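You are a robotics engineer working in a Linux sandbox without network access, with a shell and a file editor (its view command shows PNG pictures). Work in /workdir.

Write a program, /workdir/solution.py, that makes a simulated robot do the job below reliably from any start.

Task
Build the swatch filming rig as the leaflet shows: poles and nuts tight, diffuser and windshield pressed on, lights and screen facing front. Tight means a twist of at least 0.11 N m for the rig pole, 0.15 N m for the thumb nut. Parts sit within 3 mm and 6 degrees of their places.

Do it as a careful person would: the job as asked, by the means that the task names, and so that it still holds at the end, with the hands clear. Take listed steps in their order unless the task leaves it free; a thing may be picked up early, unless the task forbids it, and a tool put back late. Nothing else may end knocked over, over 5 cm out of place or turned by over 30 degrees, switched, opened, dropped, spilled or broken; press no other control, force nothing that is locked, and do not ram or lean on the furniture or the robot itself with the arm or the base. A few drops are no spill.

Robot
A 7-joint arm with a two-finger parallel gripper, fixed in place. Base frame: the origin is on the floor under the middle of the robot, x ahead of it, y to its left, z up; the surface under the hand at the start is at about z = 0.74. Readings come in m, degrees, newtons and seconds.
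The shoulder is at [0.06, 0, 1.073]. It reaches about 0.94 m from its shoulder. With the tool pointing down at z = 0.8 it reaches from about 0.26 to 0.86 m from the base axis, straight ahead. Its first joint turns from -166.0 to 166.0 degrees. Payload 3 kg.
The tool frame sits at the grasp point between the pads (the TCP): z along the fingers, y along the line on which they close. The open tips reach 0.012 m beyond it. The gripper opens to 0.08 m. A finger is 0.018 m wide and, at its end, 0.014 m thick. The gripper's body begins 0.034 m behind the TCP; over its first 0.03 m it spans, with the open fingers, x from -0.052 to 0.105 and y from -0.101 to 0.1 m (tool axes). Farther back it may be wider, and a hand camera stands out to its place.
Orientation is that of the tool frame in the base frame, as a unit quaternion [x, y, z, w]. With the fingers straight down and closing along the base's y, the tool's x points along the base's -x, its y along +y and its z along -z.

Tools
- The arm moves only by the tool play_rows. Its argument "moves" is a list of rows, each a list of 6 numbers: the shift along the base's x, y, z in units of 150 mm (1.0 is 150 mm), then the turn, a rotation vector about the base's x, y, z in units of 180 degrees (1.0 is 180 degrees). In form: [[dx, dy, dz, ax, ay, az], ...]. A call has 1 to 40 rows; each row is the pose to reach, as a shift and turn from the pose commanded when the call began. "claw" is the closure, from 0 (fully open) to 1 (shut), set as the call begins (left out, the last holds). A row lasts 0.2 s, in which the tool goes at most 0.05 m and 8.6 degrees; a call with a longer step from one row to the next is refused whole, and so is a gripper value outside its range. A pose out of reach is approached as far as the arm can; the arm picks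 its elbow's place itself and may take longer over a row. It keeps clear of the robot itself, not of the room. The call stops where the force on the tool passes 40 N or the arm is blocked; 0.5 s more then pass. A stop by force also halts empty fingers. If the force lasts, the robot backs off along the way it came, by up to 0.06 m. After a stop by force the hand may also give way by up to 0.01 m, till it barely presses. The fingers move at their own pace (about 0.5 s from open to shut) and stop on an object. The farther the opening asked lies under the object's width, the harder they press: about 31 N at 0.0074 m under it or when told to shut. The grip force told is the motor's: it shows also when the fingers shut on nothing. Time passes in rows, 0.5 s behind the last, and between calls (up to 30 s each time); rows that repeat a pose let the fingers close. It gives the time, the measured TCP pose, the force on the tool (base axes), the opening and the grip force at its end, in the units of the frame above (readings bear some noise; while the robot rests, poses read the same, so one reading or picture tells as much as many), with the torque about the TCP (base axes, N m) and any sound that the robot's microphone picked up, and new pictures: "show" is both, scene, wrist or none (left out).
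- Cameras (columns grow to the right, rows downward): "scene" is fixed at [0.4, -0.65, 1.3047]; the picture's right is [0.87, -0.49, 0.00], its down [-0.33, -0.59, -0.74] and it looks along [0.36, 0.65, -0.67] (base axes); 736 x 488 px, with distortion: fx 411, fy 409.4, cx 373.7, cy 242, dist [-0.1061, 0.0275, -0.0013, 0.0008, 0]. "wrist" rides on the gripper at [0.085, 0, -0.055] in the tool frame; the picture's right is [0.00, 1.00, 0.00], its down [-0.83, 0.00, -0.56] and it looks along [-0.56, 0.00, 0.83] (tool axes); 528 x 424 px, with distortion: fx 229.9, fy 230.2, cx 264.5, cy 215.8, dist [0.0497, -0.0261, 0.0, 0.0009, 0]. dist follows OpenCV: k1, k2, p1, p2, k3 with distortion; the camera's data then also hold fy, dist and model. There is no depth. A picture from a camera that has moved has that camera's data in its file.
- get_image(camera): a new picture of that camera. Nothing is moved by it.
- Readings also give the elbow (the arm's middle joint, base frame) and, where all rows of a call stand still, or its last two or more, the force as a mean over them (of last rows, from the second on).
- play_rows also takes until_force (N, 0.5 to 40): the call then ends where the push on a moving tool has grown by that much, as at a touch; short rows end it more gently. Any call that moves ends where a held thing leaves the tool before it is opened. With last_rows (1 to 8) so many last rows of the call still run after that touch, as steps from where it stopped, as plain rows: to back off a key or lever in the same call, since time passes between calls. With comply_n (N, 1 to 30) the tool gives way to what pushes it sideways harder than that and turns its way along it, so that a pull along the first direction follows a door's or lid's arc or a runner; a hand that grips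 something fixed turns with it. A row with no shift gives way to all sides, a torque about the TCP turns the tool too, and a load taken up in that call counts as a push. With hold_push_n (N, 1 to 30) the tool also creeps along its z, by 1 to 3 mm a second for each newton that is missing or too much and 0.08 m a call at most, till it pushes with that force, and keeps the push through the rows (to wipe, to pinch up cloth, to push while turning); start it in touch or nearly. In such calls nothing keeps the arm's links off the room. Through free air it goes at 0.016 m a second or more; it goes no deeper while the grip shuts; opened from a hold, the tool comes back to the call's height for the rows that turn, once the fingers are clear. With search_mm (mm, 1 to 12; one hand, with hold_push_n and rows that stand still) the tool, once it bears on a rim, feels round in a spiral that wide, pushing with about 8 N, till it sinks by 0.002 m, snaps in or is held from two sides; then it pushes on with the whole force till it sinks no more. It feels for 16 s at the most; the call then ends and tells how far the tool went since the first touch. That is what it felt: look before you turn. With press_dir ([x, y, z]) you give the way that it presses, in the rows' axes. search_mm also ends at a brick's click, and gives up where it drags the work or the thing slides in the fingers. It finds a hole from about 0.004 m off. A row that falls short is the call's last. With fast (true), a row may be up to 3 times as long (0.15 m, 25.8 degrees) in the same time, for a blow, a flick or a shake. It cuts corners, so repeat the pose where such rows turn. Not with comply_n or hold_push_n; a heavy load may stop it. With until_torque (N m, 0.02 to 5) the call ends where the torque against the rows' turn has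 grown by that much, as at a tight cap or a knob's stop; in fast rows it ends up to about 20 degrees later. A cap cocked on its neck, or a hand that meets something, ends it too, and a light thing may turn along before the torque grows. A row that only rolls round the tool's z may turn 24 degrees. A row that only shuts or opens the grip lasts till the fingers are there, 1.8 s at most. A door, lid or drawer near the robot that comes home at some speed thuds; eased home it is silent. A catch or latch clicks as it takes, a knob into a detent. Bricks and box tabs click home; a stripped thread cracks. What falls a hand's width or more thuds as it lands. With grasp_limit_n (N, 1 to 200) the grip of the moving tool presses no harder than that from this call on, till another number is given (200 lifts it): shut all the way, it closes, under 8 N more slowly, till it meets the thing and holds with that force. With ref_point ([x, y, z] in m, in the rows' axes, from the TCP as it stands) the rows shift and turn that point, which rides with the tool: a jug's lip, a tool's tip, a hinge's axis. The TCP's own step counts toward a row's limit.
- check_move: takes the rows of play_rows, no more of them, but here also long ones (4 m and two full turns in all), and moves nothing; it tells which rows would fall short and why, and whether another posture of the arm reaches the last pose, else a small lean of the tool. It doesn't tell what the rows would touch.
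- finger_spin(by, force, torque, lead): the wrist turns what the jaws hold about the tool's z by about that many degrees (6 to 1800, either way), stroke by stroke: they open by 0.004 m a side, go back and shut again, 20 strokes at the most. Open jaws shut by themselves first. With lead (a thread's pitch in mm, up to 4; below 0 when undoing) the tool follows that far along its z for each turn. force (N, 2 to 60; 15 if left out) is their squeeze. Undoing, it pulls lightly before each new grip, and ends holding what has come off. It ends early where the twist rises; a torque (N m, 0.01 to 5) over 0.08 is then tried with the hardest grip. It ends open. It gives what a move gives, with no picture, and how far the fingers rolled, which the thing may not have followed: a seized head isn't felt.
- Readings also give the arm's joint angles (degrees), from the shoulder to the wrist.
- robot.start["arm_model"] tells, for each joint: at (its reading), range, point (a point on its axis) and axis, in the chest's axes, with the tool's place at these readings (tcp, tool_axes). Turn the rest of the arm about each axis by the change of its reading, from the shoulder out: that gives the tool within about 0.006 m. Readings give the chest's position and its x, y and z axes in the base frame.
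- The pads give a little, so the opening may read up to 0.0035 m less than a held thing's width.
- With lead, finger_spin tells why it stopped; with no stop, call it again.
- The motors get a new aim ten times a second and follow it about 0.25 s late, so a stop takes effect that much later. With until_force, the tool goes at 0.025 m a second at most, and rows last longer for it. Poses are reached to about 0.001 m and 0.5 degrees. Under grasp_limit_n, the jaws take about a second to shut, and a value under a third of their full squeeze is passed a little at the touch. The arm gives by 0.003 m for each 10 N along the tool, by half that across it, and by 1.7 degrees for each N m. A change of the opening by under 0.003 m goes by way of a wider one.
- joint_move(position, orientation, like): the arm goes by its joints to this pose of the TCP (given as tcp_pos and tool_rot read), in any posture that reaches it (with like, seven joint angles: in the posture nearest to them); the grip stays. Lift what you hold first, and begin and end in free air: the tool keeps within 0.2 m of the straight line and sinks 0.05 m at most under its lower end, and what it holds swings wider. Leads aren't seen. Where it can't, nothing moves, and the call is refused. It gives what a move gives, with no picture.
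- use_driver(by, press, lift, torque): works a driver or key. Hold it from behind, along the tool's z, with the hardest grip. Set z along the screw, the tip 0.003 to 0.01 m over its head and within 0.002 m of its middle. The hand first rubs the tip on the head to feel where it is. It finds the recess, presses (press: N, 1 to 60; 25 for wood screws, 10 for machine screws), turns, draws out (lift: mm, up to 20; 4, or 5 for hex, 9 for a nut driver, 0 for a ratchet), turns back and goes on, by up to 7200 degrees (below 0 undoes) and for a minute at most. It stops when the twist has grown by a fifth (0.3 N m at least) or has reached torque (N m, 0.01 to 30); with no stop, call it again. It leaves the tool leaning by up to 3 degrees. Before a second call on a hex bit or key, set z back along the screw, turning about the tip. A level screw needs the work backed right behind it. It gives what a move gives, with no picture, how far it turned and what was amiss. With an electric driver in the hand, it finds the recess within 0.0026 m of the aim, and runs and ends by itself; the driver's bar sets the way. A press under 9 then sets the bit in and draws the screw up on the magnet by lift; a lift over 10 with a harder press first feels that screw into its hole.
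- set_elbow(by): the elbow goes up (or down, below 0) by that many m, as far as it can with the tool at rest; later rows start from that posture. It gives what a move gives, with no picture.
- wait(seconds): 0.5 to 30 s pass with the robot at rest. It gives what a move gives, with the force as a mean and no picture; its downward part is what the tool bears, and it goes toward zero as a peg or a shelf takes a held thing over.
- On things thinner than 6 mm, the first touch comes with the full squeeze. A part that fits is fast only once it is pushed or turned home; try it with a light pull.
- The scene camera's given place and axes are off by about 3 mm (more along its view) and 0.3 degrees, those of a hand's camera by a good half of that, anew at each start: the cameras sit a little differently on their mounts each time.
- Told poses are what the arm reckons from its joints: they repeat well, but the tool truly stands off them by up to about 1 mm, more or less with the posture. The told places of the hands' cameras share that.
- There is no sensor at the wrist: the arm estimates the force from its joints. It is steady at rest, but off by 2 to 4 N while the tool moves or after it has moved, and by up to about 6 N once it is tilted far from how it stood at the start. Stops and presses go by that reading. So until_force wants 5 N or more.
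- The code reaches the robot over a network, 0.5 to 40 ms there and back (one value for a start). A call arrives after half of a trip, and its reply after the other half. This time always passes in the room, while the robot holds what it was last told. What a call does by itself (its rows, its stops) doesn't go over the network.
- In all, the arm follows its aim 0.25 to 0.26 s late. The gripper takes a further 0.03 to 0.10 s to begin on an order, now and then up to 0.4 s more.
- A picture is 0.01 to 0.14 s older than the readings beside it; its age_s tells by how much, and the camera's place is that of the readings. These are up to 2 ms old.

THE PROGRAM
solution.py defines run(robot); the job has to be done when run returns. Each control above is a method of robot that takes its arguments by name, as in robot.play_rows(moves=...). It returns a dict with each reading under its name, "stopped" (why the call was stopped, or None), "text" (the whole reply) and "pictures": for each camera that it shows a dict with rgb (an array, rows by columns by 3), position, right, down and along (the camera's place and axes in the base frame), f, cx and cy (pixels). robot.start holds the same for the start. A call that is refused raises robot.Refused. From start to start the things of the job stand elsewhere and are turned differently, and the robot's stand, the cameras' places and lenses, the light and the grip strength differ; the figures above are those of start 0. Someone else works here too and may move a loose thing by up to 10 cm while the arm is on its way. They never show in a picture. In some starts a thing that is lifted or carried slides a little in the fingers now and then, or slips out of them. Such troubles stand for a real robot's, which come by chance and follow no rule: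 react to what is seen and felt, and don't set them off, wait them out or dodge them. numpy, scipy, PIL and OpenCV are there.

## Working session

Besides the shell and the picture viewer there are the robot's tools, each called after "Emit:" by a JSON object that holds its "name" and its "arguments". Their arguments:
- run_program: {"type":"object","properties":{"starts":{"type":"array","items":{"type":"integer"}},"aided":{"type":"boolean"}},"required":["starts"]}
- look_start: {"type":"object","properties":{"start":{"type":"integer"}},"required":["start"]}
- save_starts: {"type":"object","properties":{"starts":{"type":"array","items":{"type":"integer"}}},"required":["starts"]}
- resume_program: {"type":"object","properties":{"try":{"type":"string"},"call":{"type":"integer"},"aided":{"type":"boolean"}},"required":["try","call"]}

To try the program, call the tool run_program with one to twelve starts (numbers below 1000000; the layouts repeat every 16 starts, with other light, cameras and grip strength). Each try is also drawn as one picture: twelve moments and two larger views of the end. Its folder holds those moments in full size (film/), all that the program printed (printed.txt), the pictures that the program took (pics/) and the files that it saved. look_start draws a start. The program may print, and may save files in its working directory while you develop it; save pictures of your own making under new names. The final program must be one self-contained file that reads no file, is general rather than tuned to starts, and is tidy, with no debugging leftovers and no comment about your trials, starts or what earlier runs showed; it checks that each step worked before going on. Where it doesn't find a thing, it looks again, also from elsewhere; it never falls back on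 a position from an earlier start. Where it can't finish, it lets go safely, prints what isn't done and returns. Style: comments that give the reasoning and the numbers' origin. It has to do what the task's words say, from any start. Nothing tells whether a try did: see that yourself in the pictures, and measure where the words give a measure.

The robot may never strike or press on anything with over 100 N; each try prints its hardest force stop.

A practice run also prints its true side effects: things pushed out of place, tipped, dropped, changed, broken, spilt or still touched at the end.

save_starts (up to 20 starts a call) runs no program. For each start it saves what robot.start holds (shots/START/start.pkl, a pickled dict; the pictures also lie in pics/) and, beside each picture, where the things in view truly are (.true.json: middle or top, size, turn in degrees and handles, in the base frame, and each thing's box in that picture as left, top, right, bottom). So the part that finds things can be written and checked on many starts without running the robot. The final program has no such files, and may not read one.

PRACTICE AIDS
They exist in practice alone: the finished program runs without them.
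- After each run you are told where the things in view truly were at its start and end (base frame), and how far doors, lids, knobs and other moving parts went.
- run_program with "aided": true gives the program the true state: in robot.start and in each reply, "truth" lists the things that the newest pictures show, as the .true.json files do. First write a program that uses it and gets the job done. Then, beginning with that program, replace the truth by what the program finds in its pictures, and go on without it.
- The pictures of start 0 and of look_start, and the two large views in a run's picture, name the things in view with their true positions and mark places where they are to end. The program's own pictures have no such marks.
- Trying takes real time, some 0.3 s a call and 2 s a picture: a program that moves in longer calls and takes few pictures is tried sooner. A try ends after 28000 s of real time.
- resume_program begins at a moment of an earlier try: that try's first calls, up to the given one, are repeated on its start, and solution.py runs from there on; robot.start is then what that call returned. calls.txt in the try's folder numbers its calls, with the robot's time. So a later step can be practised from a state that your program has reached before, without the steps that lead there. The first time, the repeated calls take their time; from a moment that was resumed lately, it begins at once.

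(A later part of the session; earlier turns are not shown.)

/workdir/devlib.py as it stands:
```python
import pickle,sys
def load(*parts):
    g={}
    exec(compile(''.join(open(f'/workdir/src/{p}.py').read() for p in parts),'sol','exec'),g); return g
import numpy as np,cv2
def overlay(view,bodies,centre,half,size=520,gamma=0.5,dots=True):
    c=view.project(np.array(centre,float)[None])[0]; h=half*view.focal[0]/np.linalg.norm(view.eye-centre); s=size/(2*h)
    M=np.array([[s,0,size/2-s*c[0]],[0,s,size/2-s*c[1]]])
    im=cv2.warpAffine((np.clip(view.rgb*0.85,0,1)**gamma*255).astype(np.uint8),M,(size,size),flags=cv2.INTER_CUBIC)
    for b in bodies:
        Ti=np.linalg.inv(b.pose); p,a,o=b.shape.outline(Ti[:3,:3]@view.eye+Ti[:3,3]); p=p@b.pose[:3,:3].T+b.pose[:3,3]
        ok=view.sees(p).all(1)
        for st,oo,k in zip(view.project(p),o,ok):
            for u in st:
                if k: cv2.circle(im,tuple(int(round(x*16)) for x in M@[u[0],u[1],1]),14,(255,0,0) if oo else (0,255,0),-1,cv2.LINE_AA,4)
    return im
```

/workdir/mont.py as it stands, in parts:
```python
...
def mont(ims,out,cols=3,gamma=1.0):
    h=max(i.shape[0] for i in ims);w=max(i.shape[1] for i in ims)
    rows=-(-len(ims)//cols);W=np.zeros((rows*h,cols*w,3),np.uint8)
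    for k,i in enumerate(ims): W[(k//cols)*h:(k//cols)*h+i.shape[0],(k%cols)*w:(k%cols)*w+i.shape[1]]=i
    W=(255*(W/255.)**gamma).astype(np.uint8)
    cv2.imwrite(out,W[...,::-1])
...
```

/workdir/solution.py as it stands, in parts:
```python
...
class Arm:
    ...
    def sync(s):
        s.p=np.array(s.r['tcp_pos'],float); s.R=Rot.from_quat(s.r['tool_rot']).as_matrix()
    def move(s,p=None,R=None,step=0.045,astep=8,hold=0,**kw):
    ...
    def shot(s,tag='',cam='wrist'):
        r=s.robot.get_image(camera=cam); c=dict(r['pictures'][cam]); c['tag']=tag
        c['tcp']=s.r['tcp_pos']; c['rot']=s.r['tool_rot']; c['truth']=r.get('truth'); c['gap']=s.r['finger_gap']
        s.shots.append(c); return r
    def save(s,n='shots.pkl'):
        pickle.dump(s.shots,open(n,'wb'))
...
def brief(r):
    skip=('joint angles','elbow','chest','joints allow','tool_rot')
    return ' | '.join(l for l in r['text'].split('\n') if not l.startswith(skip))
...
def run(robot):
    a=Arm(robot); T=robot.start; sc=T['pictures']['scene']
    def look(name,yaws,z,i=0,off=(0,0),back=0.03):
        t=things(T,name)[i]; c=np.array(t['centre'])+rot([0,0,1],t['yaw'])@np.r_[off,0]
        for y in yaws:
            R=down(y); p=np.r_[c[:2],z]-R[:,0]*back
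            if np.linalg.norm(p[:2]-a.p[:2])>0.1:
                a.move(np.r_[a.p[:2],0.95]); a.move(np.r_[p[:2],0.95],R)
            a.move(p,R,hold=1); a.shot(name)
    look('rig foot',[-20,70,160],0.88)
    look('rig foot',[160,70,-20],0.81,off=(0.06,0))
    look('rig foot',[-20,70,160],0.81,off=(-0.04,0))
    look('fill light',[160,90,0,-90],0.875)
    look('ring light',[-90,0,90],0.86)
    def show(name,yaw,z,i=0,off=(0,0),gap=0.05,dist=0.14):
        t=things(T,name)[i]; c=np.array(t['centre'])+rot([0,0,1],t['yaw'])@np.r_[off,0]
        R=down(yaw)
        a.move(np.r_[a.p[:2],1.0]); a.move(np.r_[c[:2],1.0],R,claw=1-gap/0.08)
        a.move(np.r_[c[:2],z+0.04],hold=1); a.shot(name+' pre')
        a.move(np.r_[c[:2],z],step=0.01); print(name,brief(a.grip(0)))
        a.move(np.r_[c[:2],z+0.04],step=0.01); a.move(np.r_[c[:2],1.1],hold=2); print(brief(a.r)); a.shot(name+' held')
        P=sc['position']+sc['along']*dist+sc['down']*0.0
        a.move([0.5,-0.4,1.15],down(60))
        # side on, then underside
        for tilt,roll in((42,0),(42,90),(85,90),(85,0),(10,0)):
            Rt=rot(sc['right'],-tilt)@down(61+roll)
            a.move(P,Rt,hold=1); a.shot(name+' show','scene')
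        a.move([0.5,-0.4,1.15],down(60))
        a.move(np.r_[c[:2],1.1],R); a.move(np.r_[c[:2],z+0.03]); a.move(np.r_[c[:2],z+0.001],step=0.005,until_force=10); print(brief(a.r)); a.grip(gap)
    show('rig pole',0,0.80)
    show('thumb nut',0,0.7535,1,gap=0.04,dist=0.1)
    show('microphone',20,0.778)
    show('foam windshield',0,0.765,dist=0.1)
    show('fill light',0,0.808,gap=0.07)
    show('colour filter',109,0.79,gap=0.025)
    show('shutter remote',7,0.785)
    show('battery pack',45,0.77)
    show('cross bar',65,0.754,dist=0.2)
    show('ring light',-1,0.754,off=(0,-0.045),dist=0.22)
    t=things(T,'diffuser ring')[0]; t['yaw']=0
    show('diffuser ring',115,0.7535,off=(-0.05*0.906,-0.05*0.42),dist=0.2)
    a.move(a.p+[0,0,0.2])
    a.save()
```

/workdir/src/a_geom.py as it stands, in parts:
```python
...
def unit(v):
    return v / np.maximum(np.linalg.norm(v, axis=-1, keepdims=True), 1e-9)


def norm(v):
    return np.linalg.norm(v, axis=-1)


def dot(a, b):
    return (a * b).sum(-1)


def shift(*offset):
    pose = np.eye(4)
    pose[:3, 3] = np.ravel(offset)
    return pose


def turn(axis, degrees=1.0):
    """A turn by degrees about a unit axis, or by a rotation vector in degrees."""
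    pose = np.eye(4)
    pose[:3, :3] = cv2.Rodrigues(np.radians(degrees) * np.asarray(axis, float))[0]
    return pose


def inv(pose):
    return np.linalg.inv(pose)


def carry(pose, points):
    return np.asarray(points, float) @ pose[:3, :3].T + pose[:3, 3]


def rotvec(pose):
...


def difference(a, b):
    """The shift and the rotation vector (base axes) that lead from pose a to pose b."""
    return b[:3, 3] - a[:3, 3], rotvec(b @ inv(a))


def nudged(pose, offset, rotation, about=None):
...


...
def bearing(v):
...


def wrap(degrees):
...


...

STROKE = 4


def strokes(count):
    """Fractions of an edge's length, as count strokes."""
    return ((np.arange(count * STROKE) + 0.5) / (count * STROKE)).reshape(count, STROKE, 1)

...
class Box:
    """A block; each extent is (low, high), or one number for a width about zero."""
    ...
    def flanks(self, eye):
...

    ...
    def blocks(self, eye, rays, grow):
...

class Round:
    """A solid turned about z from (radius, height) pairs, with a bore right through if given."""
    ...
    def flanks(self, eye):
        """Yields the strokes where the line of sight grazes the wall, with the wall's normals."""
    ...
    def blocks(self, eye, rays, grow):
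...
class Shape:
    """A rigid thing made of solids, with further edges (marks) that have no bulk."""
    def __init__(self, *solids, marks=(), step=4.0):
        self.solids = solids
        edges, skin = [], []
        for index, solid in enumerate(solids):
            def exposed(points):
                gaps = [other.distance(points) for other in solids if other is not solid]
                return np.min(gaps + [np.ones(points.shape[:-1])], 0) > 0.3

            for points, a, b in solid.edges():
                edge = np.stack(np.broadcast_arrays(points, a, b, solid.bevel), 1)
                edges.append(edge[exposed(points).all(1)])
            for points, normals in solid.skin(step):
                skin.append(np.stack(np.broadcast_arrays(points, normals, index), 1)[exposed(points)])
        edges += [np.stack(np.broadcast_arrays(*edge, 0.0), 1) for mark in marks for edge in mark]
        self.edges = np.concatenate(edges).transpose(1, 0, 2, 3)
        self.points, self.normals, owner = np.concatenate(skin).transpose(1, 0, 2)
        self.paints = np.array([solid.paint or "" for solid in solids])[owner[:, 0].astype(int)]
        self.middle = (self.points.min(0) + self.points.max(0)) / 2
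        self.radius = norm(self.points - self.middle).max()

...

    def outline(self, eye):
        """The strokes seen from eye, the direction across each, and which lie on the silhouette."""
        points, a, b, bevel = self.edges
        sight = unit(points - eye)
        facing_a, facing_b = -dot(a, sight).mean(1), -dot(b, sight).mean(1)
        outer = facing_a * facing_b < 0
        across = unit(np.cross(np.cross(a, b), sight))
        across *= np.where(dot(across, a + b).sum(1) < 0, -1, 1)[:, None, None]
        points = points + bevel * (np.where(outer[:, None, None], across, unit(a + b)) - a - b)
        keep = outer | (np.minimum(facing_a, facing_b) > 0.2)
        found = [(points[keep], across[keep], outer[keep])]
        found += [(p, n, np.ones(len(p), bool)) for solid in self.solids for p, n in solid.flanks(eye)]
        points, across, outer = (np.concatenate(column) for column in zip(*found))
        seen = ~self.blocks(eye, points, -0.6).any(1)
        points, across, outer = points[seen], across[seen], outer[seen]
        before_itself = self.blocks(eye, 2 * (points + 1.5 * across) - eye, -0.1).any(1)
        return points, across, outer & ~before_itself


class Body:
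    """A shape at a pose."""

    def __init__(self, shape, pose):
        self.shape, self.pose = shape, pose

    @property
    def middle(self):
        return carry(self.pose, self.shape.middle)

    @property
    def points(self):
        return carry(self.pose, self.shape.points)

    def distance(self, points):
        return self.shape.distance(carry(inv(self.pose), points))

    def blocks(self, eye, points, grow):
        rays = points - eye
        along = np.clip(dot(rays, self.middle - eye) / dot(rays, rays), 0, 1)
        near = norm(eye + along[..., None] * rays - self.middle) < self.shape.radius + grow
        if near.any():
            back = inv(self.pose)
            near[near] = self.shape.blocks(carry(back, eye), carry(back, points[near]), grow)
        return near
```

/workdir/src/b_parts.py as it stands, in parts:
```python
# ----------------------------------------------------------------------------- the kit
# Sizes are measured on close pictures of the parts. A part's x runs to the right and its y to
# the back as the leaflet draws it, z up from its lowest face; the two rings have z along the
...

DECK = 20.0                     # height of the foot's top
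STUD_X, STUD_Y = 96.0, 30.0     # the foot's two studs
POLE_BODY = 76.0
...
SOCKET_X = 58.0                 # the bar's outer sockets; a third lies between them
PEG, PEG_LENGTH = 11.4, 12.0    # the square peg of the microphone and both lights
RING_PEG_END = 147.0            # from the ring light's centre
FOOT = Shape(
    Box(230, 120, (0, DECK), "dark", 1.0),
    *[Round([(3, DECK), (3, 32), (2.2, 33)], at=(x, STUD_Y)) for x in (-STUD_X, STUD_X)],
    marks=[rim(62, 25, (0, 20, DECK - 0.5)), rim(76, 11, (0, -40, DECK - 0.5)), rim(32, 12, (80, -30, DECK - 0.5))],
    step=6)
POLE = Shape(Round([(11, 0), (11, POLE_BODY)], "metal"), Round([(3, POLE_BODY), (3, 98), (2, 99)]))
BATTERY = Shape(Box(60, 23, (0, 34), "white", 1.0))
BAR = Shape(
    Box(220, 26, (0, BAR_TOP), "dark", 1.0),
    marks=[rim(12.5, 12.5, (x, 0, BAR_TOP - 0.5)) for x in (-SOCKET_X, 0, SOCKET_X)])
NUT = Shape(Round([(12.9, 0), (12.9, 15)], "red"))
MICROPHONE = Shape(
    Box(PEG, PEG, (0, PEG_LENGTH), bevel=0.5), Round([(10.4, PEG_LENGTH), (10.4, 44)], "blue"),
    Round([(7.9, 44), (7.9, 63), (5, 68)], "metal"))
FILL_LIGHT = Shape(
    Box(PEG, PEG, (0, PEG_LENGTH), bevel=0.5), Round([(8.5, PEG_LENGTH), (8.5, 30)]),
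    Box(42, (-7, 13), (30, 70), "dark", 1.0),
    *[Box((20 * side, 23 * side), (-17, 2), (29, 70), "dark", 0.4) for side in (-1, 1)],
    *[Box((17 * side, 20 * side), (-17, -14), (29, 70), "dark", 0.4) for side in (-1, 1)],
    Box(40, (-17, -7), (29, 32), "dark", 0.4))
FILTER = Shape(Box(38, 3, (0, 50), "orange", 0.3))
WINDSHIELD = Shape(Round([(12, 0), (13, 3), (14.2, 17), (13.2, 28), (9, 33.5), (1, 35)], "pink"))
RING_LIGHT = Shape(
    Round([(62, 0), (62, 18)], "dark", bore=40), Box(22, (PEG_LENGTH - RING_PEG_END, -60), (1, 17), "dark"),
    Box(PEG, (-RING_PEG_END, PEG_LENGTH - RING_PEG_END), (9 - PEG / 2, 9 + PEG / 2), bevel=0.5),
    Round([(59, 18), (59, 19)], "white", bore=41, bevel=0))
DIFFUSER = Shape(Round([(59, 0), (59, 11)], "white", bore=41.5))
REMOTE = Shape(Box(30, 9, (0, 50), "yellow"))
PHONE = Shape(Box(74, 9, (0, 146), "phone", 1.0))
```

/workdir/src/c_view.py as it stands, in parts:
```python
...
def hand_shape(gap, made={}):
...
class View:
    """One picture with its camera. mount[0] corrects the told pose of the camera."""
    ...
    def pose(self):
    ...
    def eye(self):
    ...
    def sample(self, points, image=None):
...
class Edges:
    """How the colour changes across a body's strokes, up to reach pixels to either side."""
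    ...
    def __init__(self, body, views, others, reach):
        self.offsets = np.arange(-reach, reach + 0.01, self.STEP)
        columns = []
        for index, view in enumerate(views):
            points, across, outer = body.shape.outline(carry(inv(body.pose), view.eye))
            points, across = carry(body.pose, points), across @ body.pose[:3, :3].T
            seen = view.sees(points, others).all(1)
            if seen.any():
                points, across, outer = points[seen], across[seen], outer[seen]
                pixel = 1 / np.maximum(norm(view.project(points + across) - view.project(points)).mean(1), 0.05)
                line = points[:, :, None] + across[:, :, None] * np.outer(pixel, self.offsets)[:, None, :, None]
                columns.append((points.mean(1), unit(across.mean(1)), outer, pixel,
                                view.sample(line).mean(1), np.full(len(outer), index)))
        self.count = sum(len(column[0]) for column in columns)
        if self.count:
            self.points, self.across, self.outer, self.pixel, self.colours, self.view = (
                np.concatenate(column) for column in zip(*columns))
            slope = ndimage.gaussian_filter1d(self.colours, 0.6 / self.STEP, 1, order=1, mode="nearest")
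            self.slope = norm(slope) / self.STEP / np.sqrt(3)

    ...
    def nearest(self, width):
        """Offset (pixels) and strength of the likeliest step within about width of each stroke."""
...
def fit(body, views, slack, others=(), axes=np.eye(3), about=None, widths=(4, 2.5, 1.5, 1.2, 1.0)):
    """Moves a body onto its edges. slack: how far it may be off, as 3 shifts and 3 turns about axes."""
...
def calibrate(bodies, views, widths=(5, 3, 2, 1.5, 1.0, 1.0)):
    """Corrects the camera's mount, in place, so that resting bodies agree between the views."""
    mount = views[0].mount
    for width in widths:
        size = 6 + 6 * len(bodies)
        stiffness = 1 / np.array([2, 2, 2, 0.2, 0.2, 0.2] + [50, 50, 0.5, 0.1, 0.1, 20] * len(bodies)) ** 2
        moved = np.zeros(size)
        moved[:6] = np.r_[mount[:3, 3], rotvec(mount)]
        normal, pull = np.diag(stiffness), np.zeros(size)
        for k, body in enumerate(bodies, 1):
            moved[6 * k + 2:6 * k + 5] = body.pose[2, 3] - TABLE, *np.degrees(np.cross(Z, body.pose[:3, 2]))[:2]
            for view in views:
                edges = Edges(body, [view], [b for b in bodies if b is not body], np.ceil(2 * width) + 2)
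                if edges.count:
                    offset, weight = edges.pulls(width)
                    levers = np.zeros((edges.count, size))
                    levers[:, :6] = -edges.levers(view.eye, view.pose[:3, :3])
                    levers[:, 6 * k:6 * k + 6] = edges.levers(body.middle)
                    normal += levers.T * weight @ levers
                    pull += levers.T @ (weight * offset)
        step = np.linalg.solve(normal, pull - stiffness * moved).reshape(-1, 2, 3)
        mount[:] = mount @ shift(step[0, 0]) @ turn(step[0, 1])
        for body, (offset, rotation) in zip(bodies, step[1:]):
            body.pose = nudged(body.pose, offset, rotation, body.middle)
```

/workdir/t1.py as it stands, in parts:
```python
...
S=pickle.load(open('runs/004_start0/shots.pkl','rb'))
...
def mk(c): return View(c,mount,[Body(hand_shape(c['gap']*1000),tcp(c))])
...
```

View /workdir/pics/a.png

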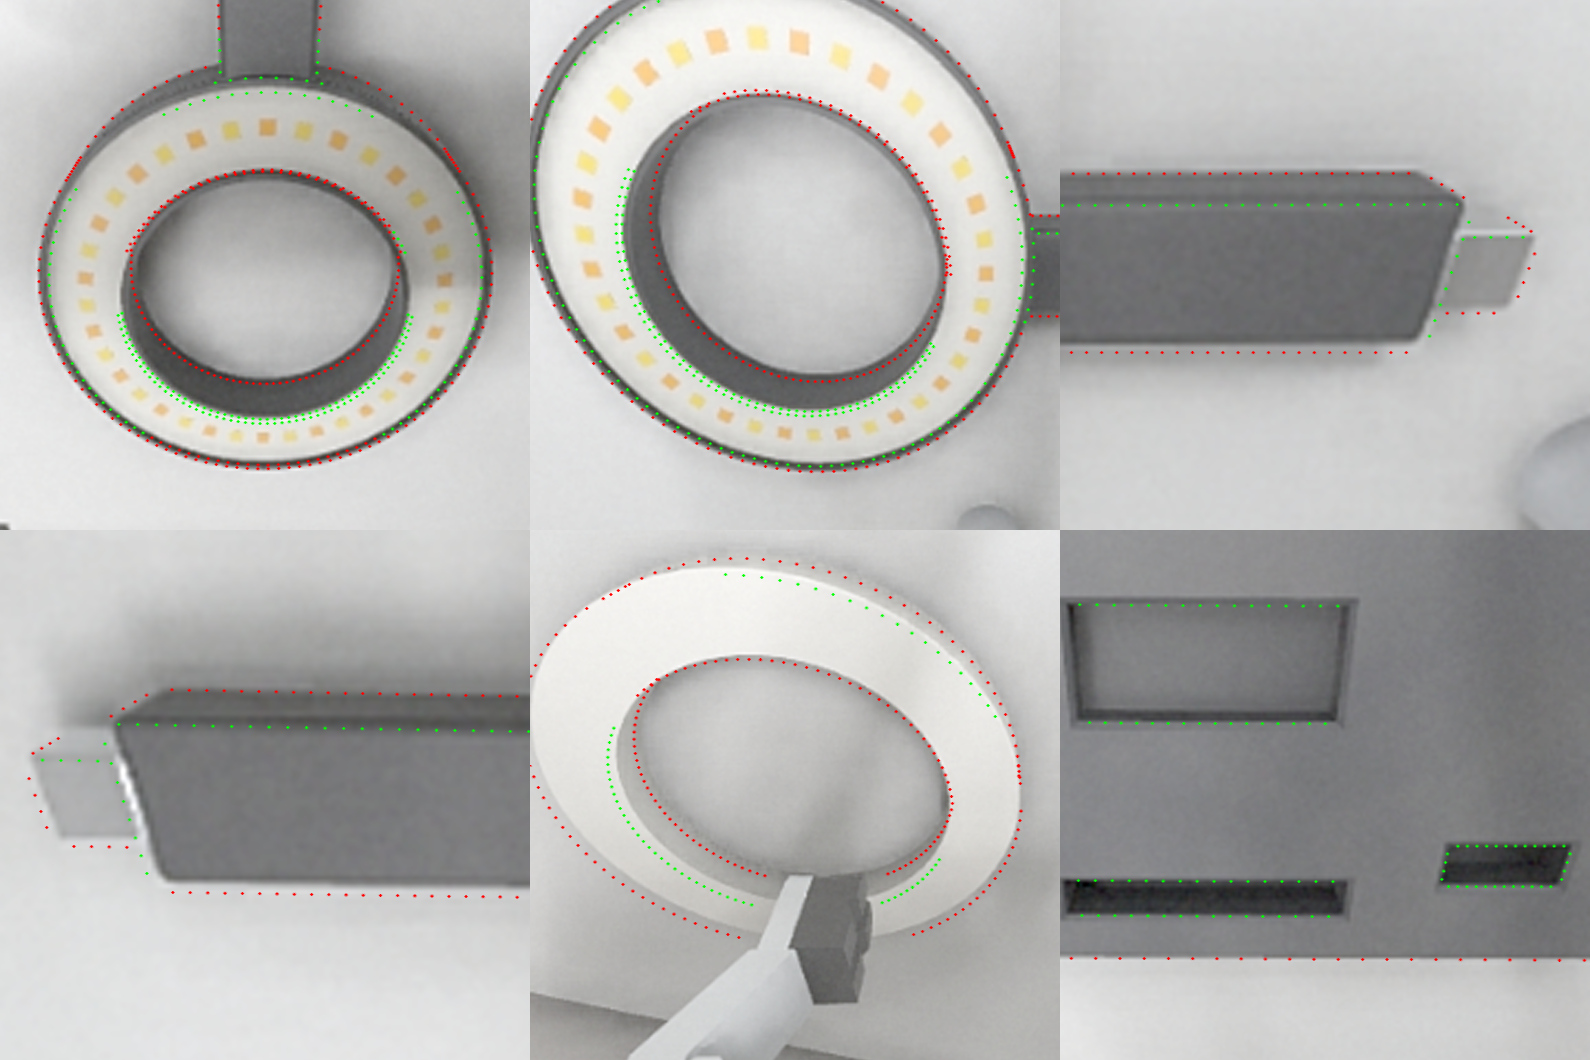

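```bash
cd /workdir; sed -i 's/^DECK = 20.0/DECK = 24.0/; s/^STUD_X, STUD_Y = 96.0/STUD_X, STUD_Y = 95.0/' src/b_parts.py; sed -i 's/\[2, 2, 2, 0.2, 0.2, 0.2\]/[2, 2, 3, 0.2, 0.2, 0.2]/' src/c_view.py; cat > t3.py <<'E'
exec(open('t1.py').read().split("for v in V:")[0])
from scipy.optimize import minimize
def pfit(make,p0,T0,views,names,slack=(1,1,.3,1)):
    n=len(p0)
    def body(x): return Body(make(*(np.array(p0)+x[:n])),nudged(T0,x[n:n+3],Z*x[n+3]))
    def cost(x,w):
        e=Edges(body(x),views,[],5); o,s=e.nearest(2.5); ww=s*np.where(e.outer,1,.4)
        return (ww*np.log1p((o/w)**2)).sum()/ww.sum()+0.0005*(x[:n]**2).sum()+0.02*x[n+2]**2
    x=np.zeros(n+4)
    for w,st in((2,1),(2,.5),(1,.5),(1,.25),(.7,.25),(.7,.1),(.7,.1)):
        c=cost(x,w)
        for i in list(range(n,n+4))+list(range(n)):
            for sg in(1,-1):
                while True:
                    y=x.copy();y[i]+=sg*st;c2=cost(y,w)
                    if c2<c:x,c=y,c2
                    else:break
    print(dict(zip(names.split(),(np.array(p0)+x[:n]).round(2).tolist())),x[n:],c); return body(x)
if __name__=='__main__':
  W=[mk(c) for c in S[9:13]]
  def fl(w,yb,yf,wo,wi,pb,pf,li,lw,zb,zp,zt):
    return Shape(Box(w,(yf,yb),(zb,70),'dark',1.),*[Box((wi*s,wo*s),(pf,pb),(zp,zt),'dark',.4) for s in(-1,1)],*[Box((lw*s,wi*s),(pf,li),(zp,zt),'dark',.4) for s in(-1,1)],Box(2*wi,(pf,yf),(zp,zp+3),'dark',.4),step=50)
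  b=pfit(fl,[39.5,13.8,-7.3,22.6,20,2.2,-15,-12.5,17,31,29.7,70],shift(617,-210.6,746)@turn(Z,-90),W,'w yb yf wo wi pb pf li lw zb zp zt')
  R=[mk(c) for c in S[13:16]]+[mk(c) for c in S if c['tag']=='ring light pre']
  def rl(ro,ri,h,wo,wi,sw,s0,s1,se,pe,pw,pz):
    return Shape(Round([(ro,0),(ro,h)],bore=ri),Box(sw,(-se,-59),(s0,s1)),Box(pw,(-pe,-se),(pz-pw/2,pz+pw/2),bevel=.5),Round([(wo,h),(wo,h+.7)],bore=wi,bevel=0),step=50)
  r=pfit(rl,[61.5,39,18,59.5,40,22,1,17,135,147,11.4,9],shift(672,199.3,740)@turn(Z,-90.7),R,'ro ri h wo wi sw s0 s1 se pe pw pz')
  D=[mk(c) for c in S if c['tag']=='diffuser ring pre']+R[1:3]
  d=pfit(lambda ro,ri,h:Shape(Round([(ro,0),(ro,h)],bore=ri),step=50),[59,41,11],shift(801,383,740),D,'ro ri h')
  ims=[overlay(R[2],[r],carry(r.pose,(0,0,10)),75,400),overlay(R[2],[r],carry(r.pose,(0,-120,10)),45,400),overlay(R[3],[r],carry(r.pose,(0,-120,10)),40,400),overlay(D[0],[d],d.middle,75,400)]+[overlay(v,[b],carry(b.pose,(0,0,62)),35,400) for v in W]
  mont(ims,'pics/a.png',4)
E
python3 t3.py
```

```text
0.18848824501037598
[-1.32  0.45 -3.32] [-0.14  0.05  0.23] [484.31   0.97 739.91] [  0.03   0.07 159.68]
cam in tool [ 86.84  -1.7  -57.65]
{'w': 39.5, 'yb': 14.7, 'yf': -7.3, 'wo': 23.0, 'wi': 19.95, 'pb': 2.95, 'pf': -15.0, 'li': -11.0, 'lw': 16.15, 'zb': 28.95, 'zp': 30.55, 'zt': 70.2} [-0.5  -0.15  0.2   0.25] 0.3091982741197763
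{'ro': 60.0, 'ri': 39.75, 'h': 18.0, 'wo': 59.6, 'wi': 40.0, 'sw': 21.5, 's0': 0.75, 's1': 17.25, 'se': 134.25, 'pe': 146.95, 'pw': 11.65, 'pz': 9.25} [-0.15  0.15 -1.2   0.  ] 0.6094335217430706
{'ro': 59.0, 'ri': 40.75, 'h': 11.0} [ 1.   -0.5   0.    2.25] 0.2771176531626956
```

View /workdir/pics/a.png

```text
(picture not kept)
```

```bash
cd /workdir; python3 - <<'E'
s=open('src/b_parts.py').read()
a=s.index('FILL_LIGHT = ');b=s.index('FILTER = ')
s=s[:a]+'''FILL_LIGHT = Shape(
    Box(PEG, PEG, (0, PEG_LENGTH), bevel=0.5), Round([(8.5, PEG_LENGTH), (8.5, 30)]),
    Box(39.6, (-8.2, 13.8), (30, 70), "dark", 1.0),
    *[Box((20 * side, 23 * side), (-16, 2), (30, 70), "dark", 0.4) for side in (-1, 1)],
    *[Box((16.3 * side, 20 * side), (-16, -13), (30, 70), "dark", 0.4) for side in (-1, 1)],
    Box(40, (-16, -8), (30, 33), "dark", 0.4))
'''+s[b:]
s=s.replace('Round([(59, 18), (59, 19)], "white", bore=41, bevel=0))','Round([(60, 18), (60, 18.5)], "cream", bore=40.5, bevel=0))').replace('bore=41.5','bore=41')
open('src/b_parts.py','w').write(s)
s=open('src/a_geom.py').read()
s=s.replace('''STROKE = 4
''','''STROKE = 4

# The way in which red, green and blue change on stepping off each paint, where that is sure.
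FADES = {"dark": (1, 1, 1), "cream": (-1, -1, -1), "red": (-2, 1, 1), "pink": (-1, 1, 0),
         "blue": (1, 0, -1), "yellow": (-1, -1, 2), "orange": (-1, 0, 1)}
''')
s=s.replace('''np.broadcast_arrays(points, a, b, solid.bevel), 1)''','''np.broadcast_arrays(points, a, b, solid.bevel, FADES.get(solid.paint, 0)), 1)''')
s=s.replace('np.broadcast_arrays(*edge, 0.0)','np.broadcast_arrays(*edge, 0, 0)')
a=s.index('    def outline');b=s.index('class Body')
s=s[:a]+'''    def outline(self, eye):
        """The strokes seen from eye: points, direction across, fade, and which form the silhouette."""
        points, a, b, bevel, fade = self.edges
        sight = unit(points - eye)
        facing_a, facing_b = -dot(a, sight).mean(1), -dot(b, sight).mean(1)
        outer = facing_a * facing_b < 0
        across = unit(np.cross(np.cross(a, b), sight))
        across *= np.where(dot(across, a + b).sum(1) < 0, -1, 1)[:, None, None]
        points = points + bevel * (np.where(outer[:, None, None], across, unit(a + b)) - a - b)
        keep = outer | (np.minimum(facing_a, facing_b) > 0.2)
        found = [(points[keep], across[keep], fade[keep, 0], outer[keep])]
        for solid in self.solids:
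            found += [(p, n, np.ones((len(p), 3)) * FADES.get(solid.paint, 0), np.ones(len(p), bool))
                      for p, n in solid.flanks(eye)]
        points, across, fade, outer = (np.concatenate(column) for column in zip(*found))
        seen = ~self.blocks(eye, points, -0.6).any(1)
        points, across, fade, outer = points[seen], across[seen], fade[seen], outer[seen]
        before_itself = self.blocks(eye, 2 * (points + 1.5 * across) - eye, -0.1).any(1)
        return points, across, fade, outer & ~before_itself


'''+s[b:]
open('src/a_geom.py','w').write(s)
s=open('src/c_view.py').read()
s=s.replace('points, across, outer = body.shape.outline','points, across, fade, outer = body.shape.outline')
s=s.replace('''                points, across, outer = points[seen], across[seen], outer[seen]
''','''                points, across = points[seen], across[seen]
''').replace('''unit(across.mean(1)), outer, pixel,
                                view.sample(line).mean(1), np.full(len(outer), index)))''','''unit(across.mean(1)), outer[seen], pixel,
                                np.full(len(points), index), view.sample(line).mean(1), fade[seen]))''')
s=s.replace('self.pixel, self.colours, self.view = (','self.pixel, self.view, colours, fade = (').replace('gaussian_filter1d(self.colours','gaussian_filter1d(colours')
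s=s.replace('self.slope = norm(slope) / self.STEP / np.sqrt(3)','self.slope = norm(slope) / self.STEP / np.sqrt(3) * np.where(dot(slope, fade[:, None]) < 0, 0.15, 1)')
open('src/c_view.py','w').write(s)
E
sed -i 's/p,a,o=b.shape.outline/p,a,_,o=b.shape.outline/' devlib.py
cat > src/d_arm.py <<'E'


# ----------------------------------------------------------------------------- the arm

DOWN = np.diag([-1.0, 1.0, -1.0, 1.0])      # fingers down, the camera looking along +x
FULL_GAP = 80.0


def line(start, end, step=45.0, turn_step=8.0):
    """Poses along a straight move, within what one row may do (50 mm, 8.6 degrees)."""
    offset, rotation = difference(start, end)
    count = int(np.ceil(max(norm(offset) / step, norm(rotation) / turn_step, 1)))
    return [nudged(start, offset * k / count, rotation * k / count) for k in range(1, count + 1)]


class Arm:
    """The robot's controls in this program's units. aim is the pose last commanded."""

    def __init__(self, robot):
        self.robot = robot
        self.take(robot.start)
        self.aim = self.pose

    def take(self, reply):
        self.reply, self.text = reply, reply["text"]
        self.pose = shift(1000 * np.array(reply["tcp_pos"]))
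        self.pose[:3, :3] = Rotation.from_quat(reply["tool_rot"]).as_matrix()
        self.gap = 1000 * reply["finger_gap"]
        self.force = np.array(reply.get("mean force", reply["wrist_force"]))
        self.joints = np.array(reply["joint angles"])

    def play(self, poses, gap=None, **options):
        """Goes through the poses; tells whether the arm got to the end of them."""
        if gap is not None:
            options["claw"] = float(np.clip(1 - gap / FULL_GAP, 0, 1))
        for first in range(0, len(poses), 40):
            part = poses[first:first + 40]
            rows = [(np.concatenate(difference(self.aim, pose)) / np.repeat([150, 180], 3)).tolist() for pose in part]
            self.take(self.robot.play_rows(moves=rows, **options))
            self.aim = part[-1]
            offset, rotation = difference(self.pose, self.aim)
            if self.reply["stopped"] or norm(offset) > 4 or norm(rotation) > 2.5:
                self.aim = self.pose
                return False
        return True

    def move(self, pose, step=45.0, **options):
        return self.play(line(self.aim, pose, step), **options)

    def move_by(self, offset, step=45.0, **options):
        return self.move(shift(offset) @ self.aim, step, **options)

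    def stay(self, rows=1, **options):
        return self.play([self.aim] * rows, **options)

    def settle(self, pose, within=0.25):
        """Takes out the millimetre or so by which friction leaves the arm short of a pose."""
        for _ in range(4):
            offset, rotation = difference(self.pose, pose)
            if norm(offset[:2]) < within and abs(offset[2]) < 3 * within and norm(rotation) < 0.3:
                break
            self.move(nudged(self.aim, offset, rotation))
E
cat > src/dev0.py <<'E'

import pickle,time
np.set_printoptions(precision=2,suppress=True,linewidth=200)
def brief(r):
    skip=('joint angles','elbow','chest','joints allow','tool_rot')
    return ' | '.join(l for l in r['text'].split('\n') if not l.startswith(skip)).replace('wrist_force','F').replace('finger_gap','gap').replace('grip_force','gf').replace('tcp_pos','p')
SH={'rig foot':FOOT,'cross bar':BAR,'ring light':RING_LIGHT,'microphone':MICROPHONE,'fill light':FILL_LIGHT,'colour filter':FILTER,'shutter remote':REMOTE,'battery pack':BATTERY,'phone':PHONE,'rig pole':POLE,'thumb nut':NUT,'diffuser ring':DIFFUSER,'foam windshield':WINDSHIELD}
class Lab:
    def __init__(s,robot,mount=None):
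        s.robot=robot; s.a=Arm(robot); s.mount=np.eye(4) if mount is None else mount; s.shots=[]; s.truth=robot.start.get('truth')
    def look(s,tag='',cam='wrist'):
        r=s.robot.get_image(camera=cam); c=dict(r['pictures'][cam]); s.truth=r['truth']
        c.update(tag=tag,tcp=s.a.reply['tcp_pos'],rot=s.a.reply['tool_rot'],truth=r['truth'],gap=s.a.gap/1000); s.shots.append(c)
        pickle.dump(c,open('shots.pkl','ab'))
        return View(c,s.mount,[Body(hand_shape(s.a.gap),s.a.pose)])
    def tell(s,*names):
        for t in s.truth:
            if t['name'] in names: print('   TRUE',{k:v for k,v in t.items() if k not in('size','box')})
    def body(s,name,i=0,truth=None):
        t=[t for t in (truth or s.truth) if t['name']==name][i]; sh=SH[name]
        return Body(sh,shift(1000*np.array(t['centre']))@turn(Z,t['yaw'])@shift(-sh.middle))
    def go(s,T,H=1000,**k):
        a=s.a; up=a.aim.copy(); up[2,3]=max(H,up[2,3]); T2=T.copy(); T2[2,3]=max(H,T[2,3])
        y0=bearing(-a.aim[:3,0]);y1=bearing(-T[:3,0]); b0=bearing(up[:3,3]);b1=bearing(T[:3,3])
        y0=b0+45+wrap(y0-b0-45);y1=b1+45+wrap(y1-b1-45)
        mid=shift((up[:3,3]+T2[:3,3])/2)@turn(Z,(y0+y1)/2)@DOWN
        if not a.play(line(a.aim,up)+line(up,mid)+line(mid,T2)+line(T2,T),**k): print('SHORT',a.text)
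    def say(s,tag): print(tag,brief(s.a.reply))
    def measure(s,b,T,tag,slack=(3,3,.5,0,0,3),**k):
        s.go(T@shift(-45,0,0),**k); v=[s.look(tag)]; s.a.move(T); v.append(s.look(tag)); print('fit',tag,fit(b,v,slack),b.sigma)
    def pick(s,b,G,gap,tag,up=50):
        s.measure(b,shift(0,0,up)@b.pose@G,tag,gap=80); a=s.a
        a.stay(gap=gap); T=b.pose@G; a.move(T,15); a.settle(T); s.look(tag+' at'); a.stay(gap=0); s.say('grip '+tag)
        s.H=inv(a.pose)@b.pose; s.look(tag+' shut'); a.move_by(Z*30,10); s.look(tag+' held')
    def over(s,goal,up,**k):
        T=shift(0,0,up)@goal@inv(s.H); s.go(shift(0,0,10)@T,**k); s.a.move(T,5); print('miss',*difference(s.a.pose,T)); s.a.settle(T); print('settled',*difference(s.a.pose,T))
    def rel(s,goal,tag):
        print(tag,'part-goal',*difference(goal,s.a.pose@s.H),brief(s.a.reply))
def toward(b,yaw,z): return turn(Z,yaw-bearing(b.pose[:3,0]))@shift(0,0,z)@DOWN
E
cat > mk0.sh <<'E'
cat src/a_geom.py src/b_parts.py src/c_view.py src/d_arm.py src/dev0.py - > solution.py
E
sh mk0.sh <<'E'
def run(robot):
    L=Lab(robot); a=L.a; T0=L.truth
    foot=L.body('rig foot'); V=[]
    for y,z in((-90,880),(0,830),(90,880),(180,830)):
        L.go(shift(*foot.pose[:2,3],z)@turn(Z,y)@DOWN@shift(-20,0,0),H=900); V.append(L.look('cal'))
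    calibrate([foot],V); print('mount',L.mount[:3,3],rotvec(L.mount),foot.pose[:3,3],rotvec(foot.pose))
    for i,x in enumerate((-95,95)):
        p=L.body('rig pole',i,T0); L.pick(p,toward(p,45,70),45,'pole')
        goal=foot.pose@shift(x,30,DECK); goal[:3,:3]=p.pose[:3,:3]
        L.measure(foot,shift(0,0,30)@goal@inv(L.H),'foot'); goal[:3,3]=carry(foot.pose,(x,30+1.5*i,DECK))
        L.over(goal,12)
        a.move_by(-Z*14,1.5,until_force=6); L.rel(goal,'touch'); L.look('pole on'); L.tell('rig pole','rig foot')
        if i: 
            a.stay(3,hold_push_n=8,search_mm=4); a.aim=a.pose; L.rel(goal,'search')
        for k in range(4):
            a.take(robot.finger_spin(by=720,force=20,torque=0.2,lead=1.0)); a.aim=a.pose; L.rel(goal,'spin'); print(a.joints); L.look('spun'); L.tell('rig pole','rig foot')
            if 'twist' in a.text or a.reply['stopped']: break
        a.stay(gap=40); a.move_by(Z*50)
E
```

```text
(no output)
```

Emit:
{"name": "run_program", "arguments": {"starts": [1], "aided": true}}

```text
start 1: the program ran to its end; ended at 242 s after 75 calls; force stops 0; side effects: none; picture: runs/005_start1/film.png
truly, at the start (base frame, m): rig foot middle [0.599, -0.084, 0.756], turned -89.0 degrees; cross bar middle [0.731, -0.121, 0.748], turned -86.0 degrees; ring light middle [0.665, 0.115, 0.749], turned -90.0 degrees; microphone middle [0.533, -0.49, 0.774], turned -82.0 degrees; fill light middle [0.634, -0.303, 0.781], turned -90.0 degrees; colour filter middle [0.73, -0.291, 0.769], turned -88.0 degrees; shutter remote middle [0.784, -0.25, 0.765], turned 83.0 degrees; battery pack middle [0.722, -0.557, 0.757], turned -176.0 degrees; phone middle [0.749, -0.398, 0.819], turned -89.0 degrees; rig pole middle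 [0.434, 0.168, 0.789], turned -68.0 degrees; rig pole middle [0.524, 0.274, 0.789], turned -66.0 degrees; thumb nut middle [0.439, -0.257, 0.747], turned -107.0 degrees; thumb nut middle [0.534, -0.243, 0.747], turned -77.0 degrees; diffuser ring middle [0.728, 0.281, 0.745], turned 23.0 degrees; foam windshield middle [0.671, -0.377, 0.757], turned -133.0 degrees
truly, at the end (base frame, m): rig foot middle [0.597, -0.085, 0.756], turned -90.0 degrees; cross bar middle [0.731, -0.121, 0.748], turned -86.0 degrees; ring light middle [0.665, 0.115, 0.749], turned -90.0 degrees; microphone middle [0.533, -0.49, 0.774], turned -82.0 degrees; fill light middle [0.634, -0.303, 0.781], turned -90.0 degrees; colour filter middle [0.73, -0.291, 0.769], turned -88.0 degrees; shutter remote middle [0.784, -0.25, 0.765], turned 83.0 degrees; battery pack middle [0.722, -0.557, 0.757], turned -176.0 degrees; phone middle [0.749, -0.398, 0.819], turned -89.0 degrees; rig pole middle [0.628, 0.01, 0.814], turned -69.0 degrees; rig pole middle [0.627, -0.18, 0.814], turned -68.0 degrees; thumb nut middle [0.439, -0.257, 0.747], turned -107.0 degrees; thumb nut middle [0.534, -0.243, 0.747], turned -77.0 degrees; diffuser ring middle [0.728, 0.281, 0.745], turned 23.0 degrees; foam windshield middle [0.671, -0.377, 0.757], turned -133.0 degrees; parts block middle [0.635, -0.275, 0.749], turned -90.0 degrees
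5, 0.28, -0.02] | gap: 0.0215 | gf: 26.7
fit foot [-0.14  0.21 -0.11  0.    0.    0.02] [0.05 0.08 0.1  0.   0.   0.05]
miss [ 0.26  0.07 -0.42] [ 0.  0. -0.]
settled [ 0.36 -0.33 -0.22] [0.23 0.34 0.  ]
touch part-goal [-0.12  0.12  8.52] [-0.17 -0.19 -0.  ] t: 149.8 | p: [0.631, -0.1794, 0.8423] | F: [-0.9, 0.3, 0.5] | moment: [-0.09, 0.27, -0.16] | gap: 0.0215 | gf: 27.0 | stopped in row 6: the force on the tool changed by as much as was asked; the commanded pose now lies on the row's line, as far along as the tool got
   TRUE {'name': 'rig foot', 'centre': [0.599, -0.083, 0.756], 'yaw': -89.0, 'tilt': 0, 'foot_top_z': [0.74, 0.773]}
   TRUE {'name': 'rig pole', 'centre': [0.628, 0.012, 0.814], 'yaw': -68.0, 'tilt': 0, 'foot_top_z': [0.764, 0.863]}
   TRUE {'name': 'rig pole', 'centre': [0.631, -0.179, 0.822], 'yaw': -67.0, 'tilt': 1, 'foot_top_z': [0.772, 0.872]}
search part-goal [-3.25  0.1   3.12] [ 0.39 -0.34 -0.25] t: 167.4 | p: [0.6277, -0.1801, 0.8369] | F: [4.8, 0.1, 4.9] | mean force: [-0.85, 0.26, 5.69] | moment: [0.09, 0.45, -0.1] | gap: 0.0213 | gf: 26.8 | the tool went since the first touch: [-0.0027, -0.001, -0.0001]
spin part-goal [-3.77 -1.34  2.13] [   1.11   -0.32 -179.89] t: 205.9 | p: [0.6266, -0.1802, 0.8359] | F: [-0.4, 0.2, -1.2] | mean force: [-0.38, 0.22, -1.32] | moment: [0.08, 0.21, -0.08] | gap: 0.0347 | gf: 0.0 | fingers rolled: 720.0 | strokes: 5
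[ 12.8  32.4 -30.6 116.8  27.   37.1  99.4]
   TRUE {'name': 'rig foot', 'centre': [0.598, -0.085, 0.756], 'yaw': -90.0, 'tilt': 0, 'foot_top_z': [0.74, 0.773]}
   TRUE {'name': 'rig pole', 'centre': [0.628, 0.01, 0.814], 'yaw': -69.0, 'tilt': 0, 'foot_top_z': [0.764, 0.863]}
   TRUE {'name': 'rig pole', 'centre': [0.627, -0.18, 0.815], 'yaw': -66.0, 'tilt': 0, 'foot_top_z': [0.765, 0.864]}
spin part-goal [-3.88 -0.41  1.92] [   0.56   -0.05 -147.42] t: 239.8 | p: [0.6267, -0.1797, 0.8357] | F: [0.1, 0.0, -1.7] | mean force: [-0.06, 0.04, -1.85] | moment: [0.07, 0.17, 0.1] | gap: 0.0343 | gf: 0.1 | fingers rolled: 343.0 | strokes: 4 | stopped: the twist at the wrist rose to the torque asked for
[  5.8  30.6 -23.4 117.   20.3  36.1  71.2]
   TRUE {'name': 'rig foot', 'centre': [0.597, -0.085, 0.756], 'yaw': -90.0, 'tilt': 0, 'foot_top_z': [0.74, 0.773]}
   TRUE {'name': 'rig pole', 'centre': [0.628, 0.01, 0.814], 'yaw': -69.0, 'tilt': 0, 'foot_top_z': [0.764, 0.863]}
   TRUE {'name': 'rig pole', 'centre': [0.627, -0.18, 0.814], 'yaw': -68.0, 'tilt': 0, 'foot_top_z': [0.764, 0.863]}
```

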